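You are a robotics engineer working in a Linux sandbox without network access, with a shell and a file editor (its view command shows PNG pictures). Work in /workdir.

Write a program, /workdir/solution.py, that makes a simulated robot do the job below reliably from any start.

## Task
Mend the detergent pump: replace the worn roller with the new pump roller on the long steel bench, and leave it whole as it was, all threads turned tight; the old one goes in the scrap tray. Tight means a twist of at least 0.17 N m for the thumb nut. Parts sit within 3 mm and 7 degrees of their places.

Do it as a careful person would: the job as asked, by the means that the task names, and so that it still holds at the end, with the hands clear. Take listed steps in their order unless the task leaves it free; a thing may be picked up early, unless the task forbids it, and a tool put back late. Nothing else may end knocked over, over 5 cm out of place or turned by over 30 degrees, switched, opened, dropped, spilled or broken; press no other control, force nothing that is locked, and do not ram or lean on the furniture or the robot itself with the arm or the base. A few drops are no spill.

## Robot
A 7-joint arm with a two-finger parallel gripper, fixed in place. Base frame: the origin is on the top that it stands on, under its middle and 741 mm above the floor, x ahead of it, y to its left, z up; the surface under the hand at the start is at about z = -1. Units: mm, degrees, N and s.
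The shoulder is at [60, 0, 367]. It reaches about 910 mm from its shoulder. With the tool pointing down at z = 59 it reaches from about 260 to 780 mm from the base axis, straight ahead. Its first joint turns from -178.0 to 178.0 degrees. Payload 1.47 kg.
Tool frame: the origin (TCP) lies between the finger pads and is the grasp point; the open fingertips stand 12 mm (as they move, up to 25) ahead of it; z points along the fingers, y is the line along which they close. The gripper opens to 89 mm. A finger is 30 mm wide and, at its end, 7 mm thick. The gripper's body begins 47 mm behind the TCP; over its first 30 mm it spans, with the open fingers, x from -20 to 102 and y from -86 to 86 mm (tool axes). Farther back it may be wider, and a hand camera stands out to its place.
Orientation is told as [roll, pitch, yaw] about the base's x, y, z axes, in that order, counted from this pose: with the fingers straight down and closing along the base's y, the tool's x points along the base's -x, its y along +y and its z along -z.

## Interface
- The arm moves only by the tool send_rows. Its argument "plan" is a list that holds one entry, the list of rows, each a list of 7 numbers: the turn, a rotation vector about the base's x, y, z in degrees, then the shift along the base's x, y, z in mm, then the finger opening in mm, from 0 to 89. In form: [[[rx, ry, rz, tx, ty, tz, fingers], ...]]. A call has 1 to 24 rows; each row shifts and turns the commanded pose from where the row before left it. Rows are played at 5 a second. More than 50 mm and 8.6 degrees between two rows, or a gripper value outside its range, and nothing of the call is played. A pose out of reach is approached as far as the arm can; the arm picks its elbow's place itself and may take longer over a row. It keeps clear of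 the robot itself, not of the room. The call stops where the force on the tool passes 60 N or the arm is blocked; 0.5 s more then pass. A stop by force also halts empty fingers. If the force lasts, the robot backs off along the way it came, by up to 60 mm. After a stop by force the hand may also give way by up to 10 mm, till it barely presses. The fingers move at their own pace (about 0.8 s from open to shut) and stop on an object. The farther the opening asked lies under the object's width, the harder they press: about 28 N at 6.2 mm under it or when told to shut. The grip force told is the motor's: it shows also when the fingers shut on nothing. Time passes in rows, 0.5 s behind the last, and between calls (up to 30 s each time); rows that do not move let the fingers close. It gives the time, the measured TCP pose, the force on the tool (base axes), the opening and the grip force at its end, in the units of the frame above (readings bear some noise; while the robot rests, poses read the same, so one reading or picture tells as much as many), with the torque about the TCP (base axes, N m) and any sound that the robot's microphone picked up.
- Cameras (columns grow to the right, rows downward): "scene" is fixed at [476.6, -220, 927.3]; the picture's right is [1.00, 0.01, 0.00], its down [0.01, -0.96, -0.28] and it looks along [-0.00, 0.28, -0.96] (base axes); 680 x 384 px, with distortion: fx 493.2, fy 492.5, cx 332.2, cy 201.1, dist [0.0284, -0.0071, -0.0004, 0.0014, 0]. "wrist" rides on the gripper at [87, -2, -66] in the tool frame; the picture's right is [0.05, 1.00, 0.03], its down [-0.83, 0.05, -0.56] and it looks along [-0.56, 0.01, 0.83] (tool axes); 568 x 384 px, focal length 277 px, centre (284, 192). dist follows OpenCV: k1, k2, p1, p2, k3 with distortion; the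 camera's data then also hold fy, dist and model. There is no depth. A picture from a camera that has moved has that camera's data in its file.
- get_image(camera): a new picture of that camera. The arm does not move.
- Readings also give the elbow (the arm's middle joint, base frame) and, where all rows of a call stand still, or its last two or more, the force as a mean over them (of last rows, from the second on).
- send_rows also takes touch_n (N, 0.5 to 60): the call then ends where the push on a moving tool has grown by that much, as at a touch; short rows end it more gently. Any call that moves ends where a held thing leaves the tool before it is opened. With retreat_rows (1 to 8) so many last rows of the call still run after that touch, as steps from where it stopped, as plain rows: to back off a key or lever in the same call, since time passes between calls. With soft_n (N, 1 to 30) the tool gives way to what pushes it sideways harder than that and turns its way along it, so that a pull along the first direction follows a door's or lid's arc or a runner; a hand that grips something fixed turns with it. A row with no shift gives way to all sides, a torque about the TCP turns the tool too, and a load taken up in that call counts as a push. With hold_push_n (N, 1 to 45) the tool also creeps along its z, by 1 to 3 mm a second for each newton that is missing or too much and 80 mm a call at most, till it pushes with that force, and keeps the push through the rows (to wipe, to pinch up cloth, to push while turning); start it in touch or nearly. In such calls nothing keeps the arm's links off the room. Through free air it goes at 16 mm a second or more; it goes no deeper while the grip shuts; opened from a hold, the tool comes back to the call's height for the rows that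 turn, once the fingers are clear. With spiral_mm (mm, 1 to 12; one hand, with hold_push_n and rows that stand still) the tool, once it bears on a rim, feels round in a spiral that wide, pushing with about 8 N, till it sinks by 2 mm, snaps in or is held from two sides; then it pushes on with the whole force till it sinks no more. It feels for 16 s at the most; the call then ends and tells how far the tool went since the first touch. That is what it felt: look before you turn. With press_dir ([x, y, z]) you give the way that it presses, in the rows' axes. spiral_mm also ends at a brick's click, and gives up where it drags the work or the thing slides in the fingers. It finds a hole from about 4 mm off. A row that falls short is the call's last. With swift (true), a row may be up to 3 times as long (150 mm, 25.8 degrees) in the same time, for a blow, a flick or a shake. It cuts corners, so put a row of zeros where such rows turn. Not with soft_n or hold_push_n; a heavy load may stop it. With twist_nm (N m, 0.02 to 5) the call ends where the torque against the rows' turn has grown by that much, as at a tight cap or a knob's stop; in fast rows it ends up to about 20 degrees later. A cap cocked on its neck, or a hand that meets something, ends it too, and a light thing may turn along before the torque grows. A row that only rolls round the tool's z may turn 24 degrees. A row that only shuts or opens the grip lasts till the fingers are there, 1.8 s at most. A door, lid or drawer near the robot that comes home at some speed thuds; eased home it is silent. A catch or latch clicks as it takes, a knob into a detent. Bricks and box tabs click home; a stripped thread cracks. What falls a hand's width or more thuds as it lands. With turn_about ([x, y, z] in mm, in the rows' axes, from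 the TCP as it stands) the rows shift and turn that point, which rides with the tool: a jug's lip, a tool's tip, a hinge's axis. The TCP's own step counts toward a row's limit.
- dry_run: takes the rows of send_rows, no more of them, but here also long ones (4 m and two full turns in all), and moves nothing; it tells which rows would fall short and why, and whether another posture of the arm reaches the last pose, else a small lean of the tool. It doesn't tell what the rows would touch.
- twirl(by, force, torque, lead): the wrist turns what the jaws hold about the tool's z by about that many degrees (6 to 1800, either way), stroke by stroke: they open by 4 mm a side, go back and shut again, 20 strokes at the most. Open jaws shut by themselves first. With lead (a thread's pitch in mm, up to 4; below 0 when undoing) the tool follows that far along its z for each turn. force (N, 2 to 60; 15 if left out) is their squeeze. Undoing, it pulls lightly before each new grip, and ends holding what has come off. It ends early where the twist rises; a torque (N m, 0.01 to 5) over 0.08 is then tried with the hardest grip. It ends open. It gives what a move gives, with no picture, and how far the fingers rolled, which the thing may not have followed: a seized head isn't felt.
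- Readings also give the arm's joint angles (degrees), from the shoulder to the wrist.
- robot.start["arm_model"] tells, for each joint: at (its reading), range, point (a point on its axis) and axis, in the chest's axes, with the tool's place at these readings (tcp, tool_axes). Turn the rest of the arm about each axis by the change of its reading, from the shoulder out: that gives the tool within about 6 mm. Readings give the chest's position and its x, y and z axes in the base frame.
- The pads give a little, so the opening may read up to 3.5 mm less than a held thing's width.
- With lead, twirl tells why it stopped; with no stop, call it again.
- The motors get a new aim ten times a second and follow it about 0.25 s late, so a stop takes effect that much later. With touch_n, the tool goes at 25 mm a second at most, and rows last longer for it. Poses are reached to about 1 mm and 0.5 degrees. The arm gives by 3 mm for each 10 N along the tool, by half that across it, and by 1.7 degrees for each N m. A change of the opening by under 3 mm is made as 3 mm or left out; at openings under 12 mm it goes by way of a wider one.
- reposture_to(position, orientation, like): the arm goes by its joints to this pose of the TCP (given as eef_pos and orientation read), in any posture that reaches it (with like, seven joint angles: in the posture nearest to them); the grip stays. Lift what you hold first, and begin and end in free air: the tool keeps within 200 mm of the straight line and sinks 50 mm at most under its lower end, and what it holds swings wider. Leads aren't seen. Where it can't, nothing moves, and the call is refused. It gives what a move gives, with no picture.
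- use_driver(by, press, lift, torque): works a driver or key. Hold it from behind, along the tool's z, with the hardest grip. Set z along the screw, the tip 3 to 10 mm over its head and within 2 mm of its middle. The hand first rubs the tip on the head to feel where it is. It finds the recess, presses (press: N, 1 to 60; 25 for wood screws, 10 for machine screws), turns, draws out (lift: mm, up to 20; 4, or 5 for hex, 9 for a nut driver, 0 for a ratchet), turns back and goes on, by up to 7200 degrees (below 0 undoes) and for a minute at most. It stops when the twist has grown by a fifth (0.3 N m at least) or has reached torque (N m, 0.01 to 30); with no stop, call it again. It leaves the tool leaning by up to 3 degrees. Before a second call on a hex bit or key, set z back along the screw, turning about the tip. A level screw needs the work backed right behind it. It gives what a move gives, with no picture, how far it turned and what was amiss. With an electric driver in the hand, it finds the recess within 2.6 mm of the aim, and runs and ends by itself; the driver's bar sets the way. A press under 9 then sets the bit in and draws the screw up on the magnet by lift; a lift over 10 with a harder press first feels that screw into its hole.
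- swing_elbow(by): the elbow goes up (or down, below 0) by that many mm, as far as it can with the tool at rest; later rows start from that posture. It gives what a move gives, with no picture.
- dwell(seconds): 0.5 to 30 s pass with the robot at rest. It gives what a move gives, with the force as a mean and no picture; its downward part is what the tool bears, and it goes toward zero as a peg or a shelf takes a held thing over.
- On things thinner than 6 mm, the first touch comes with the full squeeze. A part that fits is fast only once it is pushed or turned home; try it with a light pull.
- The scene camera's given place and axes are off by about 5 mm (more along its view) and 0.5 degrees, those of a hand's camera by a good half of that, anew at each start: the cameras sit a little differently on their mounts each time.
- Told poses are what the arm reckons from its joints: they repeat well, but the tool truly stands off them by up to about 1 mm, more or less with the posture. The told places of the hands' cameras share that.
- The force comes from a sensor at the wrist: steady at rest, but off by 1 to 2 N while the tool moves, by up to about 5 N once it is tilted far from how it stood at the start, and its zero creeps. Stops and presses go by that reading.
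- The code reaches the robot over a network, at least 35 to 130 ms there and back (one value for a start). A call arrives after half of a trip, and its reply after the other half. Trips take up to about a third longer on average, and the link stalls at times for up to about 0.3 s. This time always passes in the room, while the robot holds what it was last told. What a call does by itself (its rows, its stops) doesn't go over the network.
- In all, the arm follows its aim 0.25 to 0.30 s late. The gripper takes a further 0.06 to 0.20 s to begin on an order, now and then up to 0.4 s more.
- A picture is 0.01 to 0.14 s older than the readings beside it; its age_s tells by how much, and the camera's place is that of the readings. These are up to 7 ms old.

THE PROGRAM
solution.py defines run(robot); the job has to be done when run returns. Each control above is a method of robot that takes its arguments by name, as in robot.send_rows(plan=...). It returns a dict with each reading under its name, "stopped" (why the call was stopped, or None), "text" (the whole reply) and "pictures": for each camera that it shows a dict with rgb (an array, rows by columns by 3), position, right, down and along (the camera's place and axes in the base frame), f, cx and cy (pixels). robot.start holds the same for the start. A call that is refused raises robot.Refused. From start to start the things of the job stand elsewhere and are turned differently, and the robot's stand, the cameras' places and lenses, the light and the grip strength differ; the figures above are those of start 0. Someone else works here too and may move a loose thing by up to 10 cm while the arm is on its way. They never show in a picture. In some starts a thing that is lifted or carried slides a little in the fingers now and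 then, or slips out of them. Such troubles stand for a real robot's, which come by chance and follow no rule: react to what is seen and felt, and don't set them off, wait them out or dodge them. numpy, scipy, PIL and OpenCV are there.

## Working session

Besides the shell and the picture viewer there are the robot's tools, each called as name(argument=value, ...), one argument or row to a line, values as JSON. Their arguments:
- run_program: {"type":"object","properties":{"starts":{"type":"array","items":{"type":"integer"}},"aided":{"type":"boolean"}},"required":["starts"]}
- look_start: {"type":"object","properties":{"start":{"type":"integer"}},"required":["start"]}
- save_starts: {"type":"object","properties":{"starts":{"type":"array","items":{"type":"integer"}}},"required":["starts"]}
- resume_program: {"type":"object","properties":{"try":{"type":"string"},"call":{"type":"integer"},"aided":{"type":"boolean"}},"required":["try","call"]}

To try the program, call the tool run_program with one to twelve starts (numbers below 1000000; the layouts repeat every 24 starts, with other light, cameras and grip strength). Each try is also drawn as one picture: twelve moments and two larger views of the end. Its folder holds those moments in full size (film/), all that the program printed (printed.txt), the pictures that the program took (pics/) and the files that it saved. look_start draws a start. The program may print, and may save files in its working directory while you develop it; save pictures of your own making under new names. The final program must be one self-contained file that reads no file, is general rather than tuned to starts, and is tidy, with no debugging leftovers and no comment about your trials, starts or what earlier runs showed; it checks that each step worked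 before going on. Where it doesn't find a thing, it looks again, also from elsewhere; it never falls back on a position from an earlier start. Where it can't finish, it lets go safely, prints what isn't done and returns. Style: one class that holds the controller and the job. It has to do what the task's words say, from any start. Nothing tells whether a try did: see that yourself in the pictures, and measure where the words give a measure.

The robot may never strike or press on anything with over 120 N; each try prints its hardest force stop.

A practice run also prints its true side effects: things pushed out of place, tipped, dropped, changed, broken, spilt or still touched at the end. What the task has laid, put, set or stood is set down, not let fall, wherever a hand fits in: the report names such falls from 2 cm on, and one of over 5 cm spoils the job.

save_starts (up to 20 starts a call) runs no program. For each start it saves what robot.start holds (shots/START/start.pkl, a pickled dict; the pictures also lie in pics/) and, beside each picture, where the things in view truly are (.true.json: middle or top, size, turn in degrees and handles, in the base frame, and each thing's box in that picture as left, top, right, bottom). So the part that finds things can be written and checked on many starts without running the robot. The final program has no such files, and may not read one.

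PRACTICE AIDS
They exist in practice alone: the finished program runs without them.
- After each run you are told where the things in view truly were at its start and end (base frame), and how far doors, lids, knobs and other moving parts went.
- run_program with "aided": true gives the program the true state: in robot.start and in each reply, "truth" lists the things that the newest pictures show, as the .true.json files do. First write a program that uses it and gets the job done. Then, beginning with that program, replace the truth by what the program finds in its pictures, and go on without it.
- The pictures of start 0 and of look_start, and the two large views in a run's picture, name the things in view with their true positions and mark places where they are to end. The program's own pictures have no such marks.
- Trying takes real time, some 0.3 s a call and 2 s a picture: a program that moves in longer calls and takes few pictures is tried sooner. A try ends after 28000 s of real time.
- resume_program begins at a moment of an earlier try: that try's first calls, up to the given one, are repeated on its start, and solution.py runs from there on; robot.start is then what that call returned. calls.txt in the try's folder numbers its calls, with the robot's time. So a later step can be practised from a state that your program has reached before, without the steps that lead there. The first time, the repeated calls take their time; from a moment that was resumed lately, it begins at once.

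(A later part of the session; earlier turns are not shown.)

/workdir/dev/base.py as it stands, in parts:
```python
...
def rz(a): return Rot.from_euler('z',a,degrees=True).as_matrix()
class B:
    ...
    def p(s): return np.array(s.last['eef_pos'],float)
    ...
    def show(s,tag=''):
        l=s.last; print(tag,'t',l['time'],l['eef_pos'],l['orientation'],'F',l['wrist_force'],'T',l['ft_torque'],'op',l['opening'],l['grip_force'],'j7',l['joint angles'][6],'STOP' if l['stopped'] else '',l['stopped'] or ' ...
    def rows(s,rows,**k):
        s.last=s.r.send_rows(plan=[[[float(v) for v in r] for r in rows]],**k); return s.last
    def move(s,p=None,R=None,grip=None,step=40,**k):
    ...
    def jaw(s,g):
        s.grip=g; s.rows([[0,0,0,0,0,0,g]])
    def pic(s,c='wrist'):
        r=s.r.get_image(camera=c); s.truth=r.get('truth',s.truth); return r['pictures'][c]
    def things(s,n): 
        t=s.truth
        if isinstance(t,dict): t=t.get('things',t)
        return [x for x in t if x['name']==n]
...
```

View /workdir/dev/a.png

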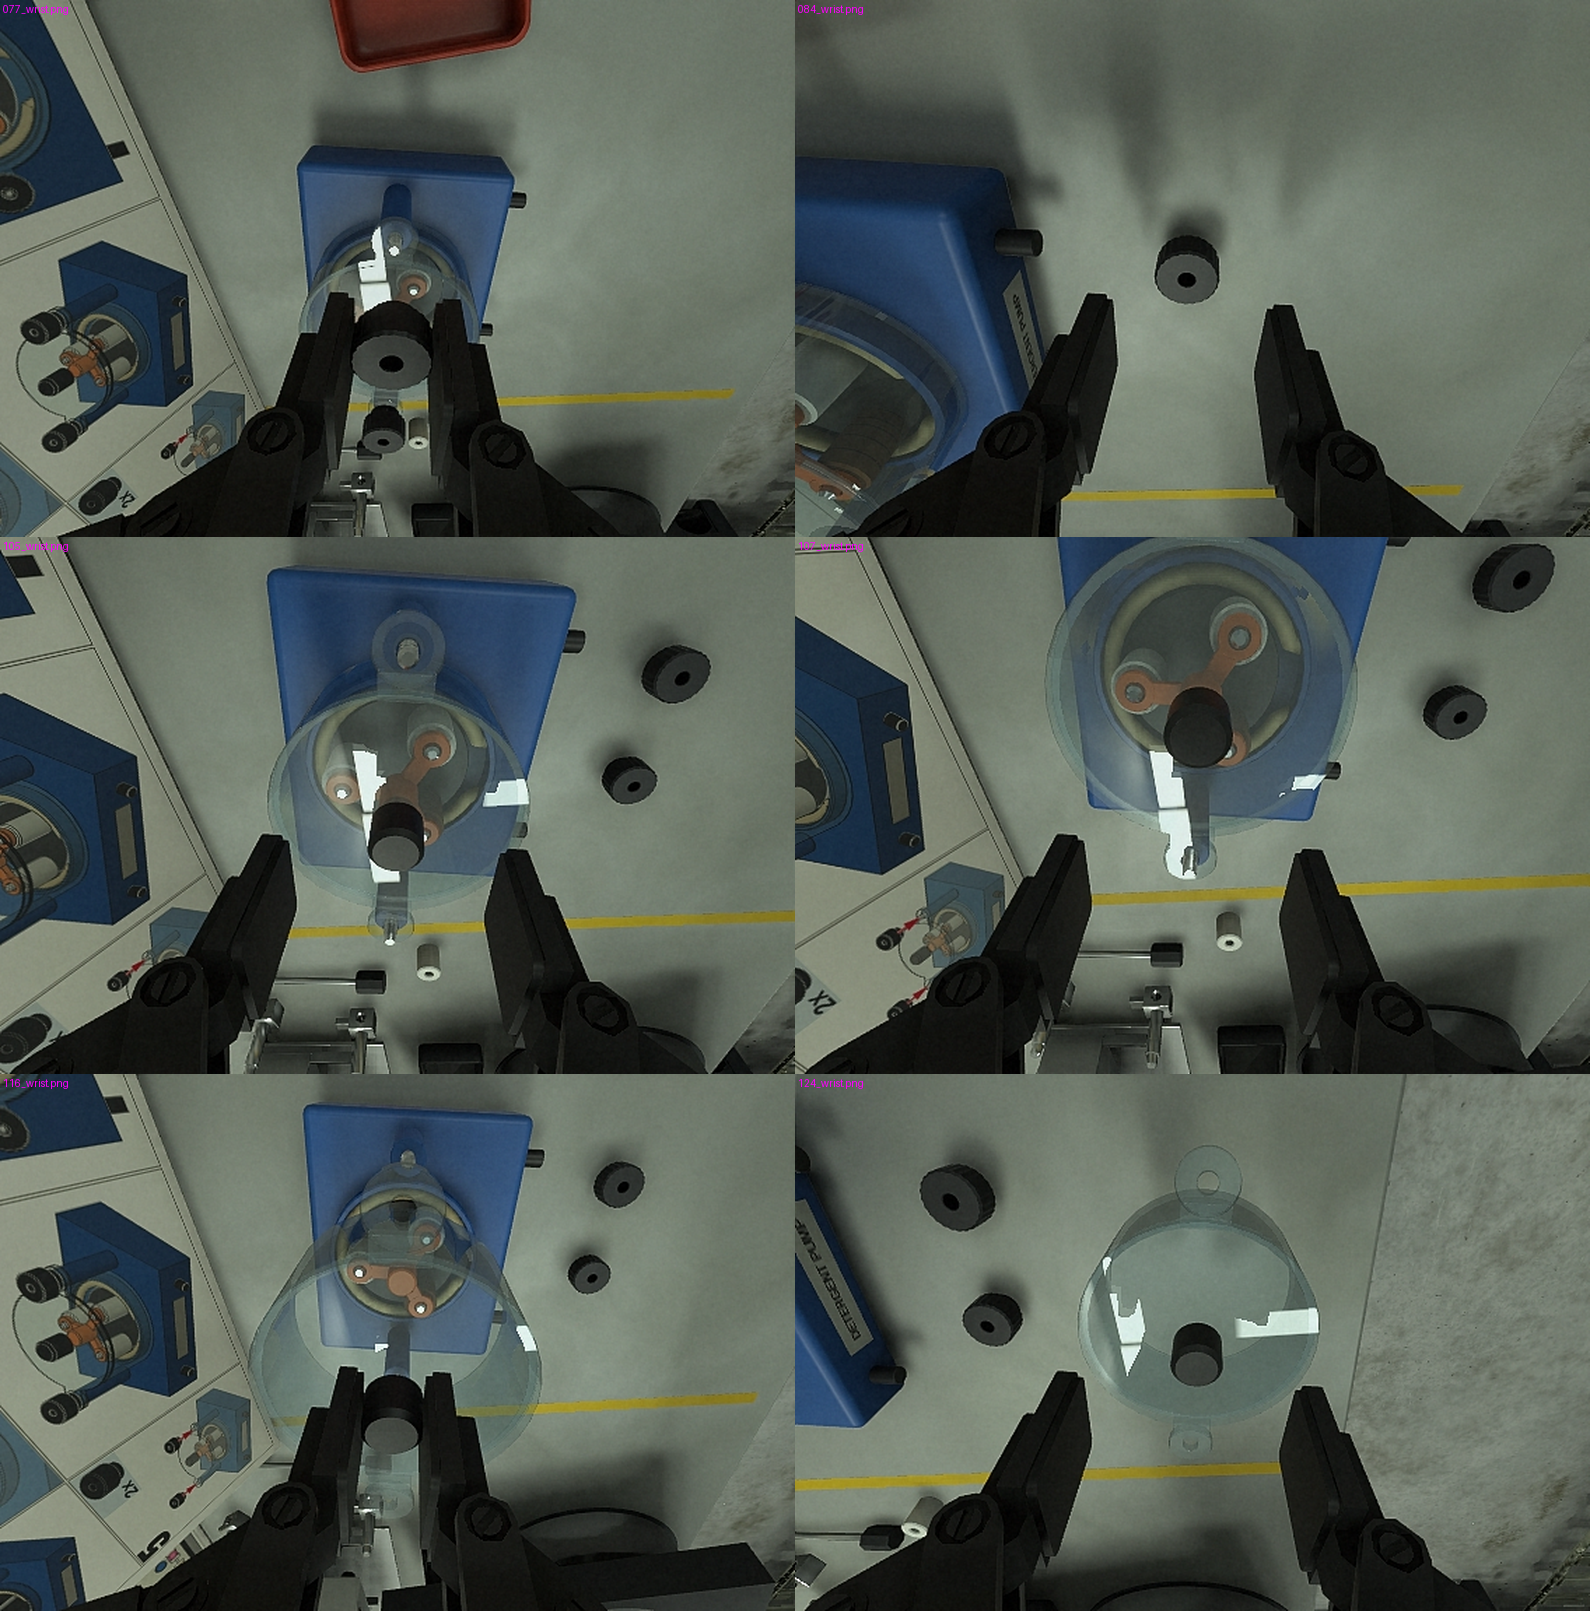

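View /workdir/dev/b.png

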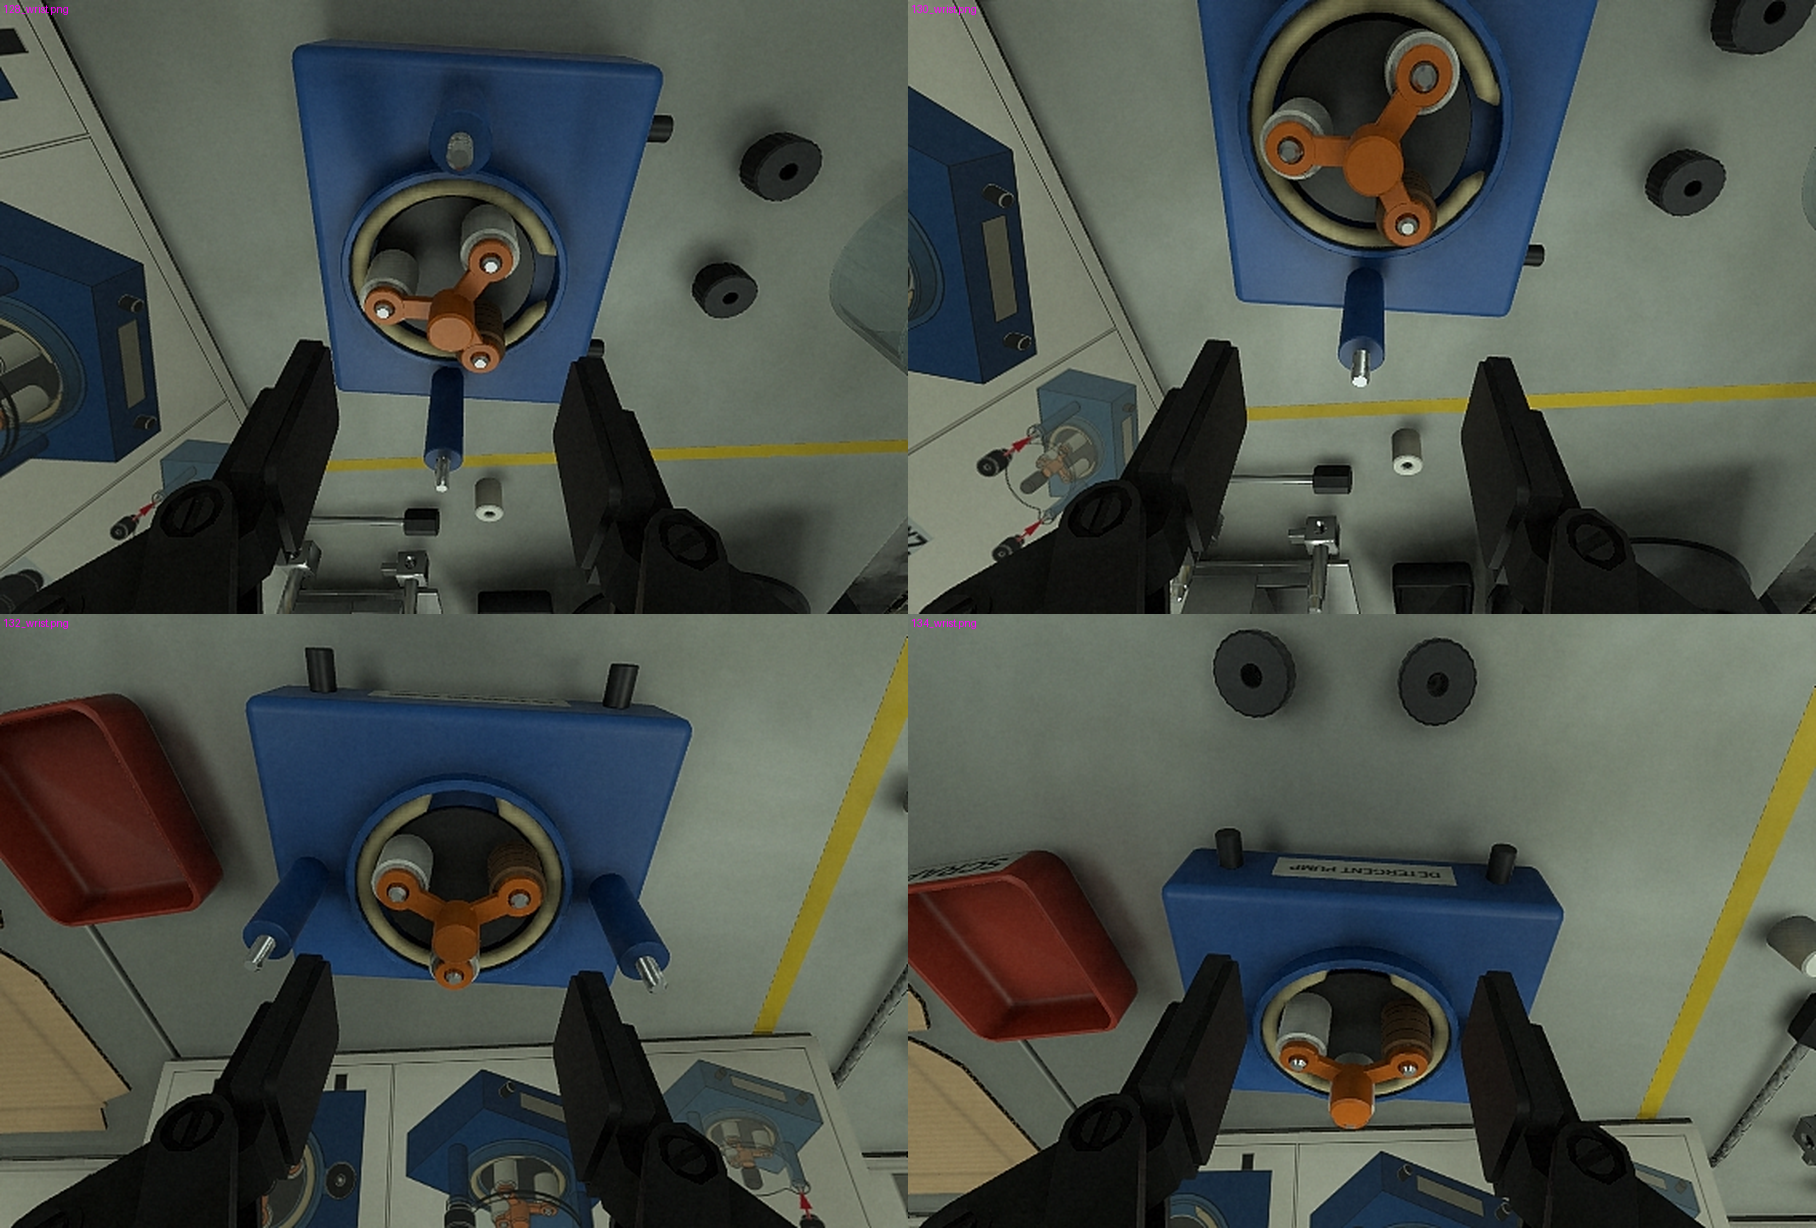

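```bash
cd /workdir && cat dev/base.py > solution.py; cat >> solution.py <<'E'
def run(robot):
    b=B(robot)
    c=b.things('pump cover')[0]; C=np.array(c['centre']); yaw=c['yaw']; P=rz(yaw)
    n=max(b.things('thumb nut'),key=lambda x:P[:,0]@x['centre']); top=n['foot_top_z'][1]; n=np.array(n['centre'])
    z0=top-112*c['size'][0]/139
    at=lambda x,y,z: np.r_[C[:2],z0]+P@[x,y,z]
    def turn(a,dz=0,**k):
        n=int(np.ceil(abs(a)/24)); b.rows([[0,0,a/n,0,0,dz/n,b.grip]]*n,**k)
    b.move([*b.p[:2],340]); turn(b.last['joint angles'][6]); b.show('turned')
    b.move([*n[:2],340],step=48); b.move([*n[:2],top+35],grip=36,step=48); turn(b.last['joint angles'][6]-135)
    b.move([*n[:2],top+12]); b.move([*n[:2],top+12]); b.show('at')
    t0=time.time()
    for i in range(8):
        b.jaw(0); b.show('shut')
        try: turn(270,0.75)
        except robot.Refused as e:
            print('refused',e); turn(270)
        b.show(' turned')
        b.rows([[0,0,0,0,0,2,0],[0]*7,[0]*7]); b.show(' pull')
        if b.last['wrist_force'][2]>-1.5 and i>2: break
        b.grip=34; b.rows([[0,0,0,0,0,-2,0],[0,0,0,0,0,0,34]]+[[0,0,-22.5,0,0,0,34]]*12)
        b.pic(); print([(x['centre'],x['yaw']) for x in b.things('thumb nut')],time.time()-t0)
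    b.move(b.p+[0,0,20]); b.show('off'); b.pic(); print([(x['centre'],x['yaw']) for x in b.things('thumb nut')],time.time()-t0)
    b.move([*n[:2],b.p[2]])
    b.rows([[0,0,0,0,0,-2,0]]*14,touch_n=4); b.last['text']=''; b.show('down')
    for i in range(10):
        b.rows([[0,0,0,0,0,-0.8,0]])
        turn(-270,twist_nm=0.12); st=b.last['stopped']; b.last['text']=''; b.show(' on')
        b.pic(); print([(x['centre'],x['yaw']) for x in b.things('thumb nut')],time.time()-t0)
        if st: break
        b.rows([[0,0,0,0,0,0,34]]+[[0,0,22.5,0,0,0,34]]*12+[[0]*7]); b.show('shut')
    for i in range(8):
        b.rows([[0,0,-3,0,0,0,0],[0]*7,[0]*7]); b.show('  tight')
        if abs(b.last['ft_torque'][2])>0.45: break
    b.pic(); print([(x['centre'],x['yaw']) for x in b.things('thumb nut')],time.time()-t0)
    d=P@[0,0.5,0]
    b.rows([[0,0,0,*d,0]]*8); b.show('push'); b.pic(); print(b.things('pump cover'))
    b.jaw(40); b.move(b.p+[0,0,50])
E
```

```text
(no output)
```

run_program(
  starts=[1,2],
  aided=true,
)

```text
start 1: the program ran to its end; ended at 180 s after 104 calls; force stops 0; side effects: none; picture: runs/006_start1/film.png
truly, at the start (base frame, mm): pump roller middle [451.0, 343.0, 52.0], turned 28.0 degrees; pump roller middle [485.0, 362.0, 52.0], turned 28.0 degrees; pump roller middle [640.0, 342.0, 7.0], turned 160.0 degrees; roller retainer middle [460.0, 368.0, 71.0], turned 28.0 degrees; pump cover middle [463.0, 362.0, 70.0], turned 28.0 degrees; thumb nut middle [412.0, 335.0, 97.0], turned -47.0 degrees; thumb nut middle [514.0, 390.0, 96.0], turned 28.0 degrees; worn roller middle [452.0, 382.0, 52.0], turned 28.0 degrees; scrap tray top [607.0, 445.0, 0.0], turned 23.0 degrees; draw lever middle [159.0, 397.0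, 28.0], turned 13.0 degrees; draw lever middle [142.0, 460.0, 28.0], turned 10.0 degrees; ice cream tap middle [15.0, 355.0, 69.0], turned 13.0 degrees; pivot pin middle [204.0, 429.0, 2.0], turned -75.0 degrees; draw lever middle [175.0, 333.0, 28.0], turned -2.0 degrees; dish soap bottle middle [287.0, 208.0, 126.0], turned -95.0 degrees; leaflet middle [426.0, 571.0, 129.0], turned 13.0 degrees
truly, at the end (base frame, mm): pump roller middle [452.0, 343.0, 52.0], turned 28.0 degrees; pump roller middle [486.0, 362.0, 52.0], turned 28.0 degrees; pump roller middle [640.0, 342.0, 7.0], turned 160.0 degrees; roller retainer middle [461.0, 367.0, 71.0], turned 28.0 degrees; pump cover middle [464.0, 362.0, 70.0], turned 28.0 degrees; thumb nut middle [412.0, 336.0, 97.0], turned -47.0 degrees; thumb nut middle [515.0, 390.0, 101.0], turned -76.0 degrees; worn roller middle [453.0, 382.0, 52.0], turned 28.0 degrees; scrap tray top [607.0, 445.0, 0.0], turned 23.0 degrees; detergent pump middle [468.0, 354.0, 45.0], turned 28.0 degrees; scrap tray middle [607.0, 445.0, 10.0], turned 23.0 degrees; leaflet middle [426.0, 571.0, 129.0], turned 13.0 degrees; pizza box left back ear middle [735.0, 406.0, -2.0], turned to 0.0 degrees (shut 90.0, open 0.0); carbon cartridge middle [477.0, 110.0, 109.0], turned 97.0 degrees; pizza box left lid wing middle [719.0, 512.0, -2.0], turned to 0.0 degrees (shut 90.0, open 0.0); dish soap bottle middle [287.0, 208.0, 126.0], turned -95.0 degrees
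truly, parts that move: pizza box left back ear turns from 90 (shut) to 0 (open) degrees: 0 at the start, 0 to 0 on the way, 0 at the end; pizza box left lid wing turns from 90 (shut) to 0 (open) degrees: 0 at the start, 0 to 0 on the way, 0 at the end; pizza box left side turns from 90 (shut) to 0 (open) degrees: 0 at the start, 0 to 0 on the way, 0 at the end
0.03, 0.01, 0.0] op 34.0 0.0 j7 175.4   ['']
[([412.0, 336.0, 97.0], -47.0), ([515.0, 389.0, 101.0], -45.0)] 273.67143535614014
shut t 149.4 [514.8, 389.8, 129.3] [-0.2, 0.0, -82.8] F [-1.9, -0.4, 0.4] T [-0.02, 0.04, 0.01] op 24.0 27.9 j7 -93.5   []
 on t 153.2 [515.1, 390.2, 128.9] [-0.2, -0.1, 7.2] F [-0.1, 0.2, 0.1] T [-0.03, -0.02, 0.0] op 34.0 0.0 j7 175.6   ['']
[([412.0, 336.0, 97.0], -47.0), ([515.0, 389.0, 101.0], -52.0)] 282.8599054813385
shut t 157.4 [514.6, 389.8, 128.0] [-0.2, -0.1, -82.7] F [-1.4, -0.4, 0.8] T [-0.05, 0.04, 0.0] op 24.0 27.6 j7 -93.5   []
 on t 161.2 [514.8, 390.2, 127.5] [-0.2, 0.0, 7.2] F [0.3, 0.3, -0.3] T [-0.04, 0.04, 0.0] op 34.3 0.0 j7 175.6   ['']
[([412.0, 336.0, 97.0], -47.0), ([515.0, 389.0, 101.0], -52.0)] 294.21653389930725
shut t 165.4 [514.5, 390.1, 127.7] [-0.2, 0.0, -82.6] F [-1.8, 0.2, 0.1] T [-0.06, 0.07, 0.0] op 24.0 28.3 j7 -93.7   []
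  tight t 166.6 [514.5, 390.1, 127.7] [-0.2, 0.0, -85.5] F [-0.1, 0.5, -0.1] T [-0.07, 0.03, 0.0] op 24.0 27.9 j7 -90.8   ['mean force: [-0.37, 0.41, -0.2]']
  tight t 167.8 [514.6, 390.1, 127.6] [-0.1, 0.0, -88.8] F [0.0, 0.5, -0.4] T [-0.08, 0.0, 0.0] op 24.0 28.0 j7 -87.5   ['mean force: [0.0, 0.43, -0.24]']
  tight t 168.9 [514.6, 390.1, 127.6] [-0.1, 0.0, -91.5] F [0.2, 0.1, -0.3] T [-0.02, 0.01, 0.01] op 24.0 27.2 j7 -84.8   ['mean force: [0.15, 0.18, -0.2]']
  tight t 170.1 [514.7, 390.1, 127.6] [-0.1, 0.0, -94.7] F [0.1, 0.5, -0.1] T [-0.07, -0.01, 0.01] op 24.0 27.5 j7 -81.6   ['mean force: [0.25, 0.3, -0.11]']
  tight t 171.3 [514.7, 390.1, 127.6] [-0.1, 0.0, -97.5] F [0.3, 0.3, -0.2] T [-0.07, 0.02, 0.0] op 24.0 28.1 j7 -78.8   ['mean force: [0.2, 0.39, -0.05]']
  tight t 172.5 [514.8, 390.1, 127.6] [-0.2, 0.0, -100.7] F [0.2, 0.8, 0.1] T [-0.09, 0.02, -0.01] op 24.0 28.2 j7 -75.8   ['mean force: [0.22, 0.77, 0.03]']
  tight t 173.7 [514.8, 390.1, 127.6] [-0.1, 0.0, -103.5] F [0.2, 0.6, 0.0] T [-0.08, 0.01, 0.0] op 24.0 28.2 j7 -73.0   ['mean force: [0.28, 0.43, -0.12]']
  tight t 174.8 [514.8, 390.1, 127.6] [-0.1, 0.0, -106.4] F [0.1, 0.3, 0.0] T [-0.05, 0.0, -0.02] op 24.0 28.2 j7 -70.1   ['mean force: [0.19, 0.39, 0.02]']
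[([412.0, 336.0, 97.0], -47.0), ([515.0, 389.0, 101.0], -76.0)] 330.5470540523529
push t 177.1 [514.8, 390.5, 127.4] [-0.1, -0.1, -106.6] F [3.5, -3.0, 0.0] T [-0.05, 0.14, 0.0] op 24.0 27.6 j7 -69.8   []
[{'name': 'pump cover', 'centre': [464.0, 362.0, 70.0], 'size': [136.0, 92.0, 66.0], 'yaw': 28.0, 'tilt': 0, 'foot_top_z': [37.0, 103.0]}]

start 2: the program ran to its end; ended at 167 s after 93 calls; force stops 0; side effects: none; picture: runs/006_start2/film.png
truly, at the start (base frame, mm): pump roller middle [247.0, -476.0, 58.0], turned -73.0 degrees; pump roller middle [259.0, -515.0, 58.0], turned -73.0 degrees; pump roller middle [194.0, -405.0, 10.0], turned 38.0 degrees; roller retainer middle [270.0, -490.0, 78.0], turned -73.0 degrees; pump cover middle [264.0, -492.0, 77.0], turned -73.0 degrees; thumb nut middle [246.0, -433.0, 105.0], turned 148.0 degrees; thumb nut middle [282.0, -551.0, 104.0], turned -73.0 degrees; worn roller middle [287.0, -485.0, 58.0], turned -73.0 degrees; scrap tray top [239.0, -670.0, 2.0], turned -90.0 degrees; tumbler middle [36.0, -590.0, 44.0], turned 105.0 degrees; pizza box left front ear middle [48.0, -789.0, 0.0], turned to 0.0 degrees (shut 90.0, open 0.0); detergent pump middle [254.0, -495.0, 50.0], turned -73.0 degrees
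truly, at the end (base frame, mm): pump roller middle [259.0, -472.0, 58.0], turned -81.0 degrees; pump roller middle [265.0, -513.0, 58.0], turned -82.0 degrees; pump roller middle [194.0, -405.0, 10.0], turned 38.0 degrees; roller retainer middle [279.0, -490.0, 78.0], turned -81.0 degrees; pump cover middle [274.0, -491.0, 77.0], turned -82.0 degrees; thumb nut middle [265.0, -430.0, 105.0], turned 139.0 degrees; thumb nut middle [282.0, -552.0, 104.0], turned 154.0 degrees; worn roller middle [297.0, -487.0, 58.0], turned -82.0 degrees; scrap tray top [239.0, -670.0, 2.0], turned -90.0 degrees; detergent pump middle [263.0, -493.0, 50.0], turned -82.0 degrees; leaflet middle [474.0, -490.0, 131.0], turned -85.0 degrees; scrap tray middle [239.0, -670.0, 12.0], turned -90.0 degrees; pizza box left back ear middle [264.0, -771.0, 0.0], turned to 0.0 degrees (shut 90.0, open 0.0); tumbler middle [36.0, -590.0, 44.0], turned 105.0 degrees; pizza box left lid wing middle [371.0, -771.0, 0.0], turned to 0.0 degrees (shut 90.0, open 0.0); pizza box left side middle [157.0, -779.0, 0.0], turned to 0.0 degrees (shut 90.0, open 0.0)
truly, parts that move: pizza box left front ear turns from 90 (shut) to 0 (open) degrees: 0 at the start, 0 to 0 on the way, 0 at the end; pizza box left back ear turns from 90 (shut) to 0 (open) degrees: 0 at the start, 0 to 0 on the way, 0 at the end; pizza box left lid wing turns from 90 (shut) to 0 (open) degrees: 0 at the start, 0 to 0 on the way, 0 at the end; pizza box left side turns from 90 (shut) to 0 (open) degrees: 0 at the start, 0 to 0 on the way, 0 at the end
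7 125.5   ['']
[([248.0, -434.0, 105.0], 147.0), ([282.0, -552.0, 105.0], 109.0)] 327.34920263290405
shut t 140.1 [281.9, -551.4, 130.0] [0.1, -0.2, -106.5] F [-1.5, 0.4, 1.1] T [0.0, 0.0, 0.0] op 25.6 28.2 j7 -116.3   []
 on t 144.0 [282.2, -551.4, 128.9] [0.0, 0.1, -16.7] F [-0.3, -1.1, 0.4] T [-0.01, -0.03, -0.02] op 25.6 28.0 j7 126.3   ['']
[([248.0, -434.0, 105.0], 147.0), ([282.0, -552.0, 104.0], -161.0)] 350.0057945251465
shut t 148.6 [282.2, -551.3, 128.9] [0.3, -0.2, -106.4] F [0.5, -0.8, -0.1] T [-0.01, -0.04, -0.01] op 25.6 28.3 j7 -116.5   []
 on t 150.6 [282.4, -551.4, 128.8] [0.2, 0.0, -131.5] F [1.9, -1.2, 0.2] T [-0.13, -0.03, -0.13] op 25.6 28.3 j7 -94.0 STOP stopped in row 3: the torque grew by the amount asked; the commanded pose is now the measured one ['']
[([248.0, -434.0, 105.0], 147.0), ([282.0, -552.0, 104.0], 176.0)] 363.87103056907654
  tight t 151.9 [281.7, -551.3, 128.6] [0.1, 0.0, -134.3] F [0.0, -0.7, 0.2] T [-0.22, -0.21, 0.07] op 25.6 27.8 j7 -91.5   ['mean force: [-1.0, -0.05, 1.19]']
  tight t 153.2 [281.7, -550.9, 128.5] [0.1, 0.0, -137.1] F [-3.3, 2.2, 1.9] T [-0.02, -0.03, 0.15] op 25.6 27.9 j7 -89.0   ['mean force: [-3.12, 2.34, 1.82]']
  tight t 154.4 [281.9, -550.3, 128.7] [0.1, 0.1, -140.2] F [-3.6, 3.1, 1.4] T [-0.1, -0.21, 0.18] op 25.6 28.1 j7 -86.1   ['mean force: [-3.35, 3.14, 1.67]']
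  tight t 155.7 [282.1, -550.2, 128.7] [0.1, 0.1, -142.9] F [-2.7, 3.8, 1.6] T [-0.09, -0.11, 0.17] op 25.6 27.8 j7 -83.8   ['mean force: [-2.8, 3.6, 1.74]']
  tight t 157.0 [282.3, -550.3, 128.7] [0.1, 0.2, -145.9] F [-2.0, 2.9, 1.7] T [0.03, -0.04, 0.16] op 25.2 27.9 j7 -81.1   ['mean force: [-2.18, 3.19, 1.49]']
  tight t 158.2 [282.3, -550.5, 128.7] [0.1, -0.1, -149.2] F [-1.2, 3.1, 0.2] T [-0.19, -0.26, 0.19] op 25.2 27.8 j7 -78.0   ['mean force: [-1.15, 2.45, 0.93]']
  tight t 159.5 [282.0, -551.5, 128.9] [0.0, 0.0, -152.2] F [-2.0, 1.8, 2.1] T [0.13, -0.01, 0.17] op 25.2 27.9 j7 -75.4   ['mean force: [-0.37, 1.23, 0.78]']
  tight t 160.8 [281.9, -551.4, 128.8] [0.0, -0.1, -155.2] F [-2.6, 1.8, 1.6] T [0.22, 0.01, 0.19] op 25.2 28.0 j7 -72.8   ['mean force: [-2.44, 2.33, 1.31]']
[([264.0, -430.0, 105.0], 139.0), ([281.0, -551.0, 104.0], 154.0)] 405.8202123641968
push t 163.1 [283.3, -551.2, 128.9] [-0.1, -0.5, -155.3] F [-6.0, 2.2, 1.7] T [-0.2, 0.07, 0.14] op 25.2 28.0 j7 -72.2   []
[{'name': 'pump cover', 'centre': [274.0, -490.0, 77.0], 'size': [144.0, 98.0, 70.0], 'yaw': -82.0, 'tilt': 1, 'foot_top_z': [42.0, 113.0]}]
```

```bash
cd /workdir/runs; for d in $(ls -d * | tail -2); do ls -l --time-style=full-iso $d/printed.txt $d/solution.py | cut -c30-; done; d=$(ls -d * | tail -2 | head -1); cat $d/printed.txt | cut -c1-200 
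```

```text
 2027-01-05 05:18:20.772161567 +0000 006_start1/printed.txt
 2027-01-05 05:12:35.487523340 +0000 006_start1/solution.py
 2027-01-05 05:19:35.820163888 +0000 006_start2/printed.txt
 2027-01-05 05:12:36.182477550 +0000 006_start2/solution.py
turned t 2.4 [187.1, 422.2, 340.4] [0.0, -0.1, -107.4] F [0.2, 0.1, -0.2] T [-0.02, 0.02, -0.01] op 88.8 0.0 j7 -0.5   []
at t 9.8 [513.3, 390.4, 115.7] [0.2, 0.0, 84.2] F [0.3, -0.3, -0.2] T [0.02, 0.05, 0.0] op 35.9 0.0 j7 117.2   []
shut t 11.0 [513.7, 390.4, 117.1] [0.1, 0.0, 84.2] F [3.2, 0.9, -0.2] T [0.16, -0.08, -0.06] op 24.0 27.6 j7 117.2   ['mean force: [1.13, 0.42, -0.03]']
 turned t 14.0 [514.3, 389.9, 117.6] [0.2, -0.2, -5.3] F [1.9, -2.4, -1.2] T [0.1, -0.16, -0.01] op 24.0 27.9 j7 -123.0   []
 pull t 15.1 [514.3, 390.0, 117.5] [0.3, -0.1, -5.3] F [3.5, -0.6, -4.7] T [0.14, -0.16, 0.0] op 24.0 27.6 j7 -123.1   ['mean force: [3.68, -0.83, -4.65]']
[([412.0, 335.0, 97.0], -47.0), ([514.0, 390.0, 97.0], -62.0)] 26.16992998123169
shut t 20.0 [513.5, 390.4, 117.7] [0.0, 0.0, 84.0] F [0.6, 0.6, 0.7] T [-0.08, 0.0, 0.0] op 24.0 27.9 j7 117.8   ['mean force: [0.45, 0.16, 0.18]']
 turned t 23.3 [513.8, 389.8, 118.5] [0.1, -0.1, -5.3] F [1.8, -2.0, -0.5] T [-0.03, 0.05, 0.01] op 24.0 27.3 j7 -123.2   []
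 pull t 24.5 [513.7, 389.8, 118.5] [0.2, -0.1, -5.4] F [3.7, -0.4, -4.7] T [0.12, -0.01, -0.02] op 24.0 27.7 j7 -123.2   ['mean force: [3.77, -0.51, -4.39]']
[([412.0, 335.0, 97.0], -47.0), ([514.0, 390.0, 97.0], -151.0)] 53.11366581916809
shut t 29.5 [513.6, 390.6, 118.3] [0.2, 0.0, 84.1] F [1.4, 0.2, -0.1] T [-0.02, 0.04, -0.01] op 24.0 27.7 j7 117.6   ['mean force: [0.62, 0.11, -0.14]']
 turned t 32.5 [513.8, 390.3, 119.1] [0.3, -0.1, -5.4] F [3.1, 1.3, -3.0] T [0.07, 0.04, -0.01] op 24.0 27.6 j7 -123.0   []
 pull t 33.6 [513.7, 390.0, 119.3] [0.3, -0.1, -5.5] F [2.7, 1.2, -4.4] T [0.11, -0.02, 0.0] op 24.0 27.7 j7 -123.0   ['mean force: [2.49, 1.28, -4.28]']
[([412.0, 335.0, 97.0], -47.0), ([513.0, 390.0, 98.0], 119.0)] 77.42232847213745
shut t 38.5 [513.5, 390.3, 119.9] [0.0, 0.2, 84.2] F [-0.2, 0.0, -0.1] T [-0.04, 0.04, 0.01] op 24.0 28.3 j7 117.9   ['mean force: [0.02, 0.09, 0.01]']
 turned t 41.4 [513.6, 390.1, 120.7] [0.0, 0.0, -5.7] F [0.5, -0.2, 0.3] T [-0.04, 0.05, 0.01] op 24.0 27.6 j7 -123.2   []
 pull t 42.6 [513.6, 390.1, 120.7] [0.0, 0.0, -5.9] F [1.9, 1.2, -4.5] T [-0.01, 0.02, 0.01] op 24.0 28.5 j7 -123.1   ['mean force: [2.17, 1.35, -3.9]']
[([412.0, 335.0, 97.0], -47.0), ([513.0, 390.0, 99.0], 29.0)] 99.90112209320068
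shut t 47.4 [513.3, 390.7, 121.4] [0.0, -0.2, 84.1] F [1.8, 1.1, -0.1] T [-0.02, 0.03, 0.0] op 24.0 27.5 j7 117.4   ['mean force: [1.03, 0.49, -0.07]']
 turned t 50.4 [513.9, 390.4, 122.1] [-0.1, -0.3, -5.2] F [3.3, 0.2, -1.8] T [0.03, -0.11, -0.01] op 24.0 28.2 j7 -123.1   []
 pull t 51.6 [513.9, 390.4, 122.1] [-0.1, -0.2, -5.2] F [4.3, 1.3, -5.0] T [0.09, -0.17, 0.01] op 24.0 27.4 j7 -123.1   ['mean force: [4.46, 1.32, -5.09]']
[([412.0, 335.0, 97.0], -47.0), ([513.0, 390.0, 99.0], -61.0)] 122.06553196907043
shut t 56.4 [513.4, 390.2, 122.3] [0.2, -0.1, 84.2] F [0.6, 0.1, 0.2] T [0.01, 0.02, 0.0] op 24.0 27.8 j7 117.7   ['mean force: [0.21, 0.16, 0.04]']
 turned t 59.4 [513.3, 390.4, 123.0] [0.1, -0.1, -5.5] F [0.0, -0.6, 0.0] T [0.03, 0.01, 0.02] op 24.0 28.3 j7 -122.9   []
 pull t 60.5 [513.3, 390.4, 123.1] [0.1, -0.1, -5.7] F [1.5, 0.7, -5.0] T [0.09, 0.0, 0.02] op 24.0 27.8 j7 -122.7   ['mean force: [1.76, 1.19, -4.7]']
[([412.0, 335.0, 97.0], -47.0), ([513.0, 390.0, 100.0], -150.0)] 142.37863945960999
shut t 65.4 [513.5, 390.3, 123.7] [0.1, -0.2, 84.0] F [0.1, 0.1, 0.0] T [-0.02, 0.0, -0.01] op 24.0 28.2 j7 117.4   ['mean force: [0.52, 0.21, -0.07]']
 turned t 68.4 [513.5, 390.3, 124.5] [0.0, -0.2, -5.5] F [0.4, -0.2, -0.2] T [0.03, 0.0, 0.0] op 24.0 28.2 j7 -123.3   []
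 pull t 69.6 [513.5, 390.3, 124.5] [0.0, -0.2, -5.6] F [1.4, 1.2, -5.0] T [0.0, -0.03, 0.01] op 24.0 28.0 j7 -123.1   ['mean force: [1.79, 1.13, -4.35]']
[([412.0, 335.0, 97.0], -47.0), ([513.0, 390.0, 101.0], 120.0)] 163.72604489326477
shut t 74.6 [513.5, 390.9, 124.5] [0.1, -0.1, 84.1] F [0.4, 0.2, 0.0] T [-0.03, 0.02, 0.0] op 24.0 28.0 j7 117.9   ['mean force: [0.26, 0.08, -0.03]']
 turned t 77.7 [513.7, 390.6, 125.4] [0.2, -0.2, -5.4] F [3.7, 1.5, -2.8] T [-0.02, 0.01, -0.01] op 24.0 28.1 j7 -123.7   []
 pull t 78.8 [513.5, 390.5, 125.6] [0.2, -0.2, -5.4] F [3.9, 1.2, -3.6] T [0.03, -0.04, -0.01] op 24.0 28.5 j7 -123.7   ['mean force: [3.79, 1.25, -3.52]']
[([412.0, 335.0, 97.0], -47.0), ([513.0, 390.0, 102.0], 30.0)] 185.23529934883118
off t 83.4 [512.3, 390.3, 145.4] [0.0, 0.0, 84.3] F [0.0, -0.1, -0.1] T [0.0, 0.01, 0.0] op 34.0 0.1 j7 118.7   []
[([412.0, 335.0, 97.0], -47.0), ([513.0, 390.0, 102.0], 30.0)] 186.03978157043457
down t 86.4 [515.1, 389.7, 135.2] [0.1, 0.0, 84.3] F [0.0, -0.2, 0.3] T [0.0, 0.05, 0.0] op 0.0 22.0 j7 118.2 STOP stopped in row 8: the force on the tool changed by as much as was asked; the commande
 on t 89.0 [514.6, 390.9, 134.7] [-0.1, 0.0, 7.3] F [0.0, 0.1, 0.0] T [-0.02, 0.0, 0.0] op 34.0 0.0 j7 175.6   ['']
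[([412.0, 336.0, 97.0], -47.0), ([515.0, 389.0, 101.0], -16.0)] 197.66906476020813
shut t 93.2 [514.6, 390.0, 133.9] [-0.1, 0.0, -82.6] F [-1.7, -0.4, -0.1] T [-0.03, 0.09, 0.02] op 22.7 28.0 j7 -93.3   []
 on t 97.0 [514.6, 390.4, 133.6] [-0.2, 0.0, 7.1] F [0.3, 0.1, -0.1] T [-0.02, 0.05, 0.0] op 33.5 0.1 j7 175.7   ['']
[([412.0, 336.0, 97.0], -47.0), ([515.0, 389.0, 101.0], -28.0)] 208.11354994773865
shut t 101.2 [514.6, 390.1, 133.4] [-0.1, 0.1, -82.5] F [-0.2, -0.3, -0.2] T [0.0, 0.05, 0.0] op 23.5 27.5 j7 -93.5   []
 on t 105.3 [515.2, 390.5, 132.4] [-0.1, 0.0, 7.3] F [0.1, 0.2, 0.0] T [-0.04, 0.01, 0.0] op 34.3 0.0 j7 175.5   ['']
[([412.0, 336.0, 97.0], -47.0), ([515.0, 389.0, 101.0], -28.0)] 219.20298385620117
shut t 109.6 [514.8, 390.1, 132.6] [-0.2, 0.0, -82.8] F [-0.4, 0.3, 0.1] T [-0.03, 0.04, -0.01] op 24.0 28.0 j7 -93.1   []
 on t 113.3 [514.6, 390.0, 131.8] [-0.2, 0.0, 7.2] F [0.0, 0.1, -0.2] T [-0.03, 0.0, 0.0] op 34.0 0.0 j7 175.6   ['']
[([412.0, 336.0, 97.0], -47.0), ([515.0, 389.0, 101.0], -31.0)] 229.39793276786804
shut t 117.5 [514.5, 389.6, 132.0] [0.0, 0.0, -82.7] F [-0.4, -0.3, -0.2] T [0.01, 0.03, 0.01] op 24.0 28.1 j7 -93.5   []
 on t 121.3 [514.6, 390.2, 131.5] [-0.1, 0.0, 7.2] F [-0.1, 0.1, -0.4] T [0.0, -0.02, 0.0] op 33.5 0.0 j7 175.5   ['']
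[([412.0, 336.0, 97.0], -47.0), ([515.0, 389.0, 101.0], -34.0)] 240.17934012413025
shut t 125.5 [514.4, 390.5, 131.5] [0.0, 0.0, -82.6] F [-1.0, 0.1, 0.2] T [-0.01, 0.01, 0.01] op 23.5 27.9 j7 -93.4   []
 on t 129.3 [514.9, 390.3, 130.3] [-0.1, 0.0, 7.1] F [0.4, -0.1, 0.0] T [0.01, 0.07, 0.0] op 33.5 0.0 j7 175.7   ['']
[([412.0, 336.0, 97.0], -47.0), ([515.0, 389.0, 101.0], -42.0)] 252.29678750038147
shut t 133.5 [514.5, 389.8, 130.7] [-0.1, -0.1, -82.6] F [-1.5, -0.5, -0.2] T [-0.01, 0.08, -0.01] op 23.5 27.8 j7 -93.5   []
 on t 137.2 [514.7, 389.9, 129.7] [-0.1, 0.0, 7.1] F [0.2, 0.0, -0.1] T [-0.01, 0.04, 0.0] op 33.5 0.1 j7 175.5   ['']
[([412.0, 336.0, 97.0], -47.0), ([515.0, 389.0, 101.0], -45.0)] 263.4366958141327
shut t 141.5 [514.6, 389.9, 129.4] [-0.1, 0.0, -82.4] F [-1.9, -0.7, 0.0] T [-0.03, 0.06, 0.0] op 24.0 28.2 j7 -93.8   []
 on t 145.2 [514.8, 390.1, 129.1] [-0.2, 0.0, 7.4] F [0.1, 0.1, -0.1] T [-0.03, 0.01, 0.0] op 34.0 0.0 j7 175.4   ['']
[([412.0, 336.0, 97.0], -47.0), ([515.0, 389.0, 101.0], -45.0)] 273.67143535614014
shut t 149.4 [514.8, 389.8, 129.3] [-0.2, 0.0, -82.8] F [-1.9, -0.4, 0.4] T [-0.02, 0.04, 0.01] op 24.0 27.9 j7 -93.5   []
 on t 153.2 [515.1, 390.2, 128.9] [-0.2, -0.1, 7.2] F [-0.1, 0.2, 0.1] T [-0.03, -0.02, 0.0] op 34.0 0.0 j7 175.6   ['']
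[([412.0, 336.0, 97.0], -47.0), ([515.0, 389.0, 101.0], -52.0)] 282.8599054813385
shut t 157.4 [514.6, 389.8, 128.0] [-0.2, -0.1, -82.7] F [-1.4, -0.4, 0.8] T [-0.05, 0.04, 0.0] op 24.0 27.6 j7 -93.5   []
 on t 161.2 [514.8, 390.2, 127.5] [-0.2, 0.0, 7.2] F [0.3, 0.3, -0.3] T [-0.04, 0.04, 0.0] op 34.3 0.0 j7 175.6   ['']
[([412.0, 336.0, 97.0], -47.0), ([515.0, 389.0, 101.0], -52.0)] 294.21653389930725
shut t 165.4 [514.5, 390.1, 127.7] [-0.2, 0.0, -82.6] F [-1.8, 0.2, 0.1] T [-0.06, 0.07, 0.0] op 24.0 28.3 j7 -93.7   []
  tight t 166.6 [514.5, 390.1, 127.7] [-0.2, 0.0, -85.5] F [-0.1, 0.5, -0.1] T [-0.07, 0.03, 0.0] op 24.0 27.9 j7 -90.8   ['mean force: [-0.37, 0.41, -0.2]']
  tight t 167.8 [514.6, 390.1, 127.6] [-0.1, 0.0, -88.8] F [0.0, 0.5, -0.4] T [-0.08, 0.0, 0.0] op 24.0 28.0 j7 -87.5   ['mean force: [0.0, 0.43, -0.24]']
  tight t 168.9 [514.6, 390.1, 127.6] [-0.1, 0.0, -91.5] F [0.2, 0.1, -0.3] T [-0.02, 0.01, 0.01] op 24.0 27.2 j7 -84.8   ['mean force: [0.15, 0.18, -0.2]']
  tight t 170.1 [514.7, 390.1, 127.6] [-0.1, 0.0, -94.7] F [0.1, 0.5, -0.1] T [-0.07, -0.01, 0.01] op 24.0 27.5 j7 -81.6   ['mean force: [0.25, 0.3, -0.11]']
  tight t 171.3 [514.7, 390.1, 127.6] [-0.1, 0.0, -97.5] F [0.3, 0.3, -0.2] T [-0.07, 0.02, 0.0] op 24.0 28.1 j7 -78.8   ['mean force: [0.2, 0.39, -0.05]']
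  tight t 172.5 [514.8, 390.1, 127.6] [-0.2, 0.0, -100.7] F [0.2, 0.8, 0.1] T [-0.09, 0.02, -0.01] op 24.0 28.2 j7 -75.8   ['mean force: [0.22, 0.77, 0.03]']
  tight t 173.7 [514.8, 390.1, 127.6] [-0.1, 0.0, -103.5] F [0.2, 0.6, 0.0] T [-0.08, 0.01, 0.0] op 24.0 28.2 j7 -73.0   ['mean force: [0.28, 0.43, -0.12]']
  tight t 174.8 [514.8, 390.1, 127.6] [-0.1, 0.0, -106.4] F [0.1, 0.3, 0.0] T [-0.05, 0.0, -0.02] op 24.0 28.2 j7 -70.1   ['mean force: [0.19, 0.39, 0.02]']
[([412.0, 336.0, 97.0], -47.0), ([515.0, 389.0, 101.0], -76.0)] 330.5470540523529
push t 177.1 [514.8, 390.5, 127.4] [-0.1, -0.1, -106.6] F [3.5, -3.0, 0.0] T [-0.05, 0.14, 0.0] op 24.0 27.6 j7 -69.8   []
[{'name': 'pump cover', 'centre': [464.0, 362.0, 70.0], 'size': [136.0, 92.0, 66.0], 'yaw': 28.0, 'tilt': 0, 'foot_top_z': [37.0, 103.0]}]
```

```bash
cd /workdir/runs; grep -v "^shut" 006_start2/printed.txt | sed "s/\['mean force.*//" | cut -c1-150 | head -40
```

```text
turned t 2.3 [-63.3, -511.3, 339.8] [0.1, -0.1, 76.3] F [0.3, -0.2, 0.0] T [0.04, 0.05, 0.0] op 88.8 0.1 j7 0.0   []
at t 9.5 [282.0, -551.2, 125.7] [0.0, -0.1, -16.6] F [0.1, -0.1, -0.1] T [0.01, 0.0, 0.0] op 35.7 0.1 j7 125.4   []
 turned t 14.2 [282.1, -551.0, 127.1] [0.1, -0.1, -106.8] F [0.2, 0.7, 0.0] T [0.0, -0.02, 0.01] op 25.6 28.1 j7 -116.4   []
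 pull t 15.4 [282.0, -550.9, 127.2] [0.2, -0.2, -106.7] F [0.7, -0.5, -4.8] T [-0.07, -0.02, -0.01] op 25.6 27.8 j7 -116.4   
[([247.0, -433.0, 105.0], 148.0), ([282.0, -551.0, 105.0], -163.0)] 27.677311182022095
 turned t 23.5 [281.9, -551.4, 128.0] [0.2, -0.2, -106.7] F [0.4, 0.2, -0.3] T [0.04, -0.04, 0.0] op 25.6 27.9 j7 -116.4   []
 pull t 24.8 [281.8, -551.3, 128.1] [0.2, -0.2, -106.9] F [0.8, -0.8, -4.6] T [-0.03, -0.03, 0.0] op 25.6 28.2 j7 -116.3   
[([247.0, -434.0, 105.0], 147.0), ([282.0, -551.0, 105.0], 106.0)] 54.34909176826477
 turned t 32.8 [281.9, -551.3, 129.2] [0.3, -0.1, -106.4] F [0.6, 0.5, 0.2] T [-0.01, 0.02, -0.01] op 25.6 27.8 j7 -116.9   []
 pull t 34.1 [281.8, -551.1, 129.4] [0.3, -0.1, -106.5] F [1.1, -0.6, -4.6] T [-0.04, 0.03, 0.0] op 25.6 28.1 j7 -116.7   
[([248.0, -434.0, 105.0], 147.0), ([282.0, -551.0, 106.0], 16.0)] 78.96659183502197
 turned t 42.4 [282.2, -550.8, 130.2] [0.1, -0.1, -106.4] F [0.2, 0.4, 0.3] T [0.01, 0.01, -0.01] op 25.6 27.7 j7 -116.9   []
 pull t 43.7 [282.2, -550.7, 130.4] [0.1, -0.1, -106.6] F [0.7, -0.9, -4.4] T [-0.02, -0.02, 0.0] op 25.6 28.1 j7 -116.8   
[([248.0, -434.0, 105.0], 147.0), ([282.0, -552.0, 107.0], -74.0)] 103.48950672149658
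 turned t 51.8 [282.7, -551.3, 131.3] [0.1, -0.2, -106.6] F [0.2, -0.2, 0.1] T [0.01, 0.0, 0.0] op 25.6 27.9 j7 -116.5   []
 pull t 53.0 [282.6, -551.2, 131.5] [0.1, -0.2, -106.7] F [0.7, -0.6, -4.5] T [-0.03, 0.0, 0.0] op 25.6 28.3 j7 -116.4   
[([248.0, -434.0, 105.0], 147.0), ([282.0, -552.0, 108.0], -163.0)] 128.43090867996216
 turned t 62.0 [282.1, -551.4, 132.1] [0.2, 0.0, -106.6] F [0.5, -0.5, -0.3] T [-0.01, -0.01, 0.0] op 25.6 28.3 j7 -116.7   []
 pull t 63.2 [281.9, -550.9, 132.9] [0.3, -0.1, -106.6] F [0.0, 0.9, -4.1] T [-0.15, -0.1, 0.0] op 25.6 28.3 j7 -116.6   
[([248.0, -434.0, 105.0], 147.0), ([282.0, -552.0, 108.0], 106.0)] 156.6136920452118
 turned t 72.2 [282.7, -551.5, 133.9] [0.1, -0.1, -106.5] F [1.4, -0.7, -0.5] T [0.01, 0.02, -0.01] op 25.6 27.4 j7 -116.6   []
 pull t 73.5 [282.6, -551.3, 134.2] [0.1, -0.1, -106.6] F [0.7, -0.4, -4.1] T [-0.06, -0.02, 0.0] op 25.6 28.2 j7 -116.5   
[([248.0, -434.0, 105.0], 147.0), ([282.0, -552.0, 109.0], 16.0)] 179.6381480693817
 turned t 81.5 [282.1, -551.2, 135.1] [0.2, -0.1, -106.5] F [-0.1, -0.4, -0.3] T [0.01, -0.07, 0.0] op 25.6 28.1 j7 -116.6   []
 pull t 82.8 [282.2, -551.0, 137.2] [0.1, -0.1, -106.6] F [0.1, 0.0, 0.0] T [0.0, 0.02, -0.01] op 25.6 28.0 j7 -116.5   
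off t 83.7 [281.9, -551.2, 156.9] [0.1, -0.1, -106.6] F [-0.4, -0.2, 0.2] T [0.02, -0.05, -0.01] op 25.6 27.6 j7 -117.4   []
[([248.0, -434.0, 105.0], 147.0), ([282.0, -552.0, 132.0], -74.0)] 199.8566029071808
down t 88.1 [282.0, -551.3, 134.3] [0.0, -0.1, -106.6] F [0.2, -0.6, 0.7] T [0.04, 0.02, -0.02] op 25.6 28.8 j7 -116.7 STOP stopped in row 14: the for
 on t 92.0 [281.8, -551.3, 133.4] [0.1, 0.0, -16.7] F [0.7, -0.9, 0.5] T [0.04, -0.01, -0.01] op 25.6 28.0 j7 125.7   ['']
[([248.0, -434.0, 105.0], 147.0), ([282.0, -552.0, 108.0], 17.0)] 220.9344892501831
 on t 100.7 [280.3, -551.5, 133.0] [-0.1, 0.1, -17.0] F [-1.7, -0.5, 0.3] T [0.0, 0.0, -0.02] op 25.6 27.6 j7 126.3   ['']
[([248.0, -434.0, 105.0], 147.0), ([281.0, -552.0, 108.0], 107.0)] 241.67755103111267
 on t 109.2 [281.2, -551.5, 132.1] [0.2, 0.1, -16.9] F [-2.0, -1.2, 0.7] T [0.0, 0.0, -0.01] op 25.6 28.0 j7 126.2   ['']
[([248.0, -434.0, 105.0], 147.0), ([282.0, -552.0, 107.0], -162.0)] 262.3262197971344
 on t 117.6 [281.5, -551.6, 131.1] [0.0, 0.1, -16.9] F [-1.8, -2.1, 0.6] T [0.02, -0.07, -0.02] op 25.6 28.0 j7 126.5   ['']
[([248.0, -434.0, 105.0], 147.0), ([282.0, -552.0, 106.0], -71.0)] 280.63289427757263
 on t 126.1 [281.6, -551.3, 130.4] [0.0, 0.2, -16.7] F [-1.6, 1.0, 1.3] T [-0.03, -0.06, -0.02] op 25.6 27.8 j7 126.0   ['']
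[([248.0, -434.0, 105.0], 147.0), ([282.0, -552.0, 105.0], 19.0)] 302.438125371933
 on t 135.5 [281.5, -551.2, 129.2] [0.2, 0.1, -16.7] F [-2.2, 0.7, 1.2] T [-0.01, -0.05, 0.0] op 25.6 28.4 j7 125.5   ['']
[([248.0, -434.0, 105.0], 147.0), ([282.0, -552.0, 105.0], 109.0)] 327.34920263290405
```

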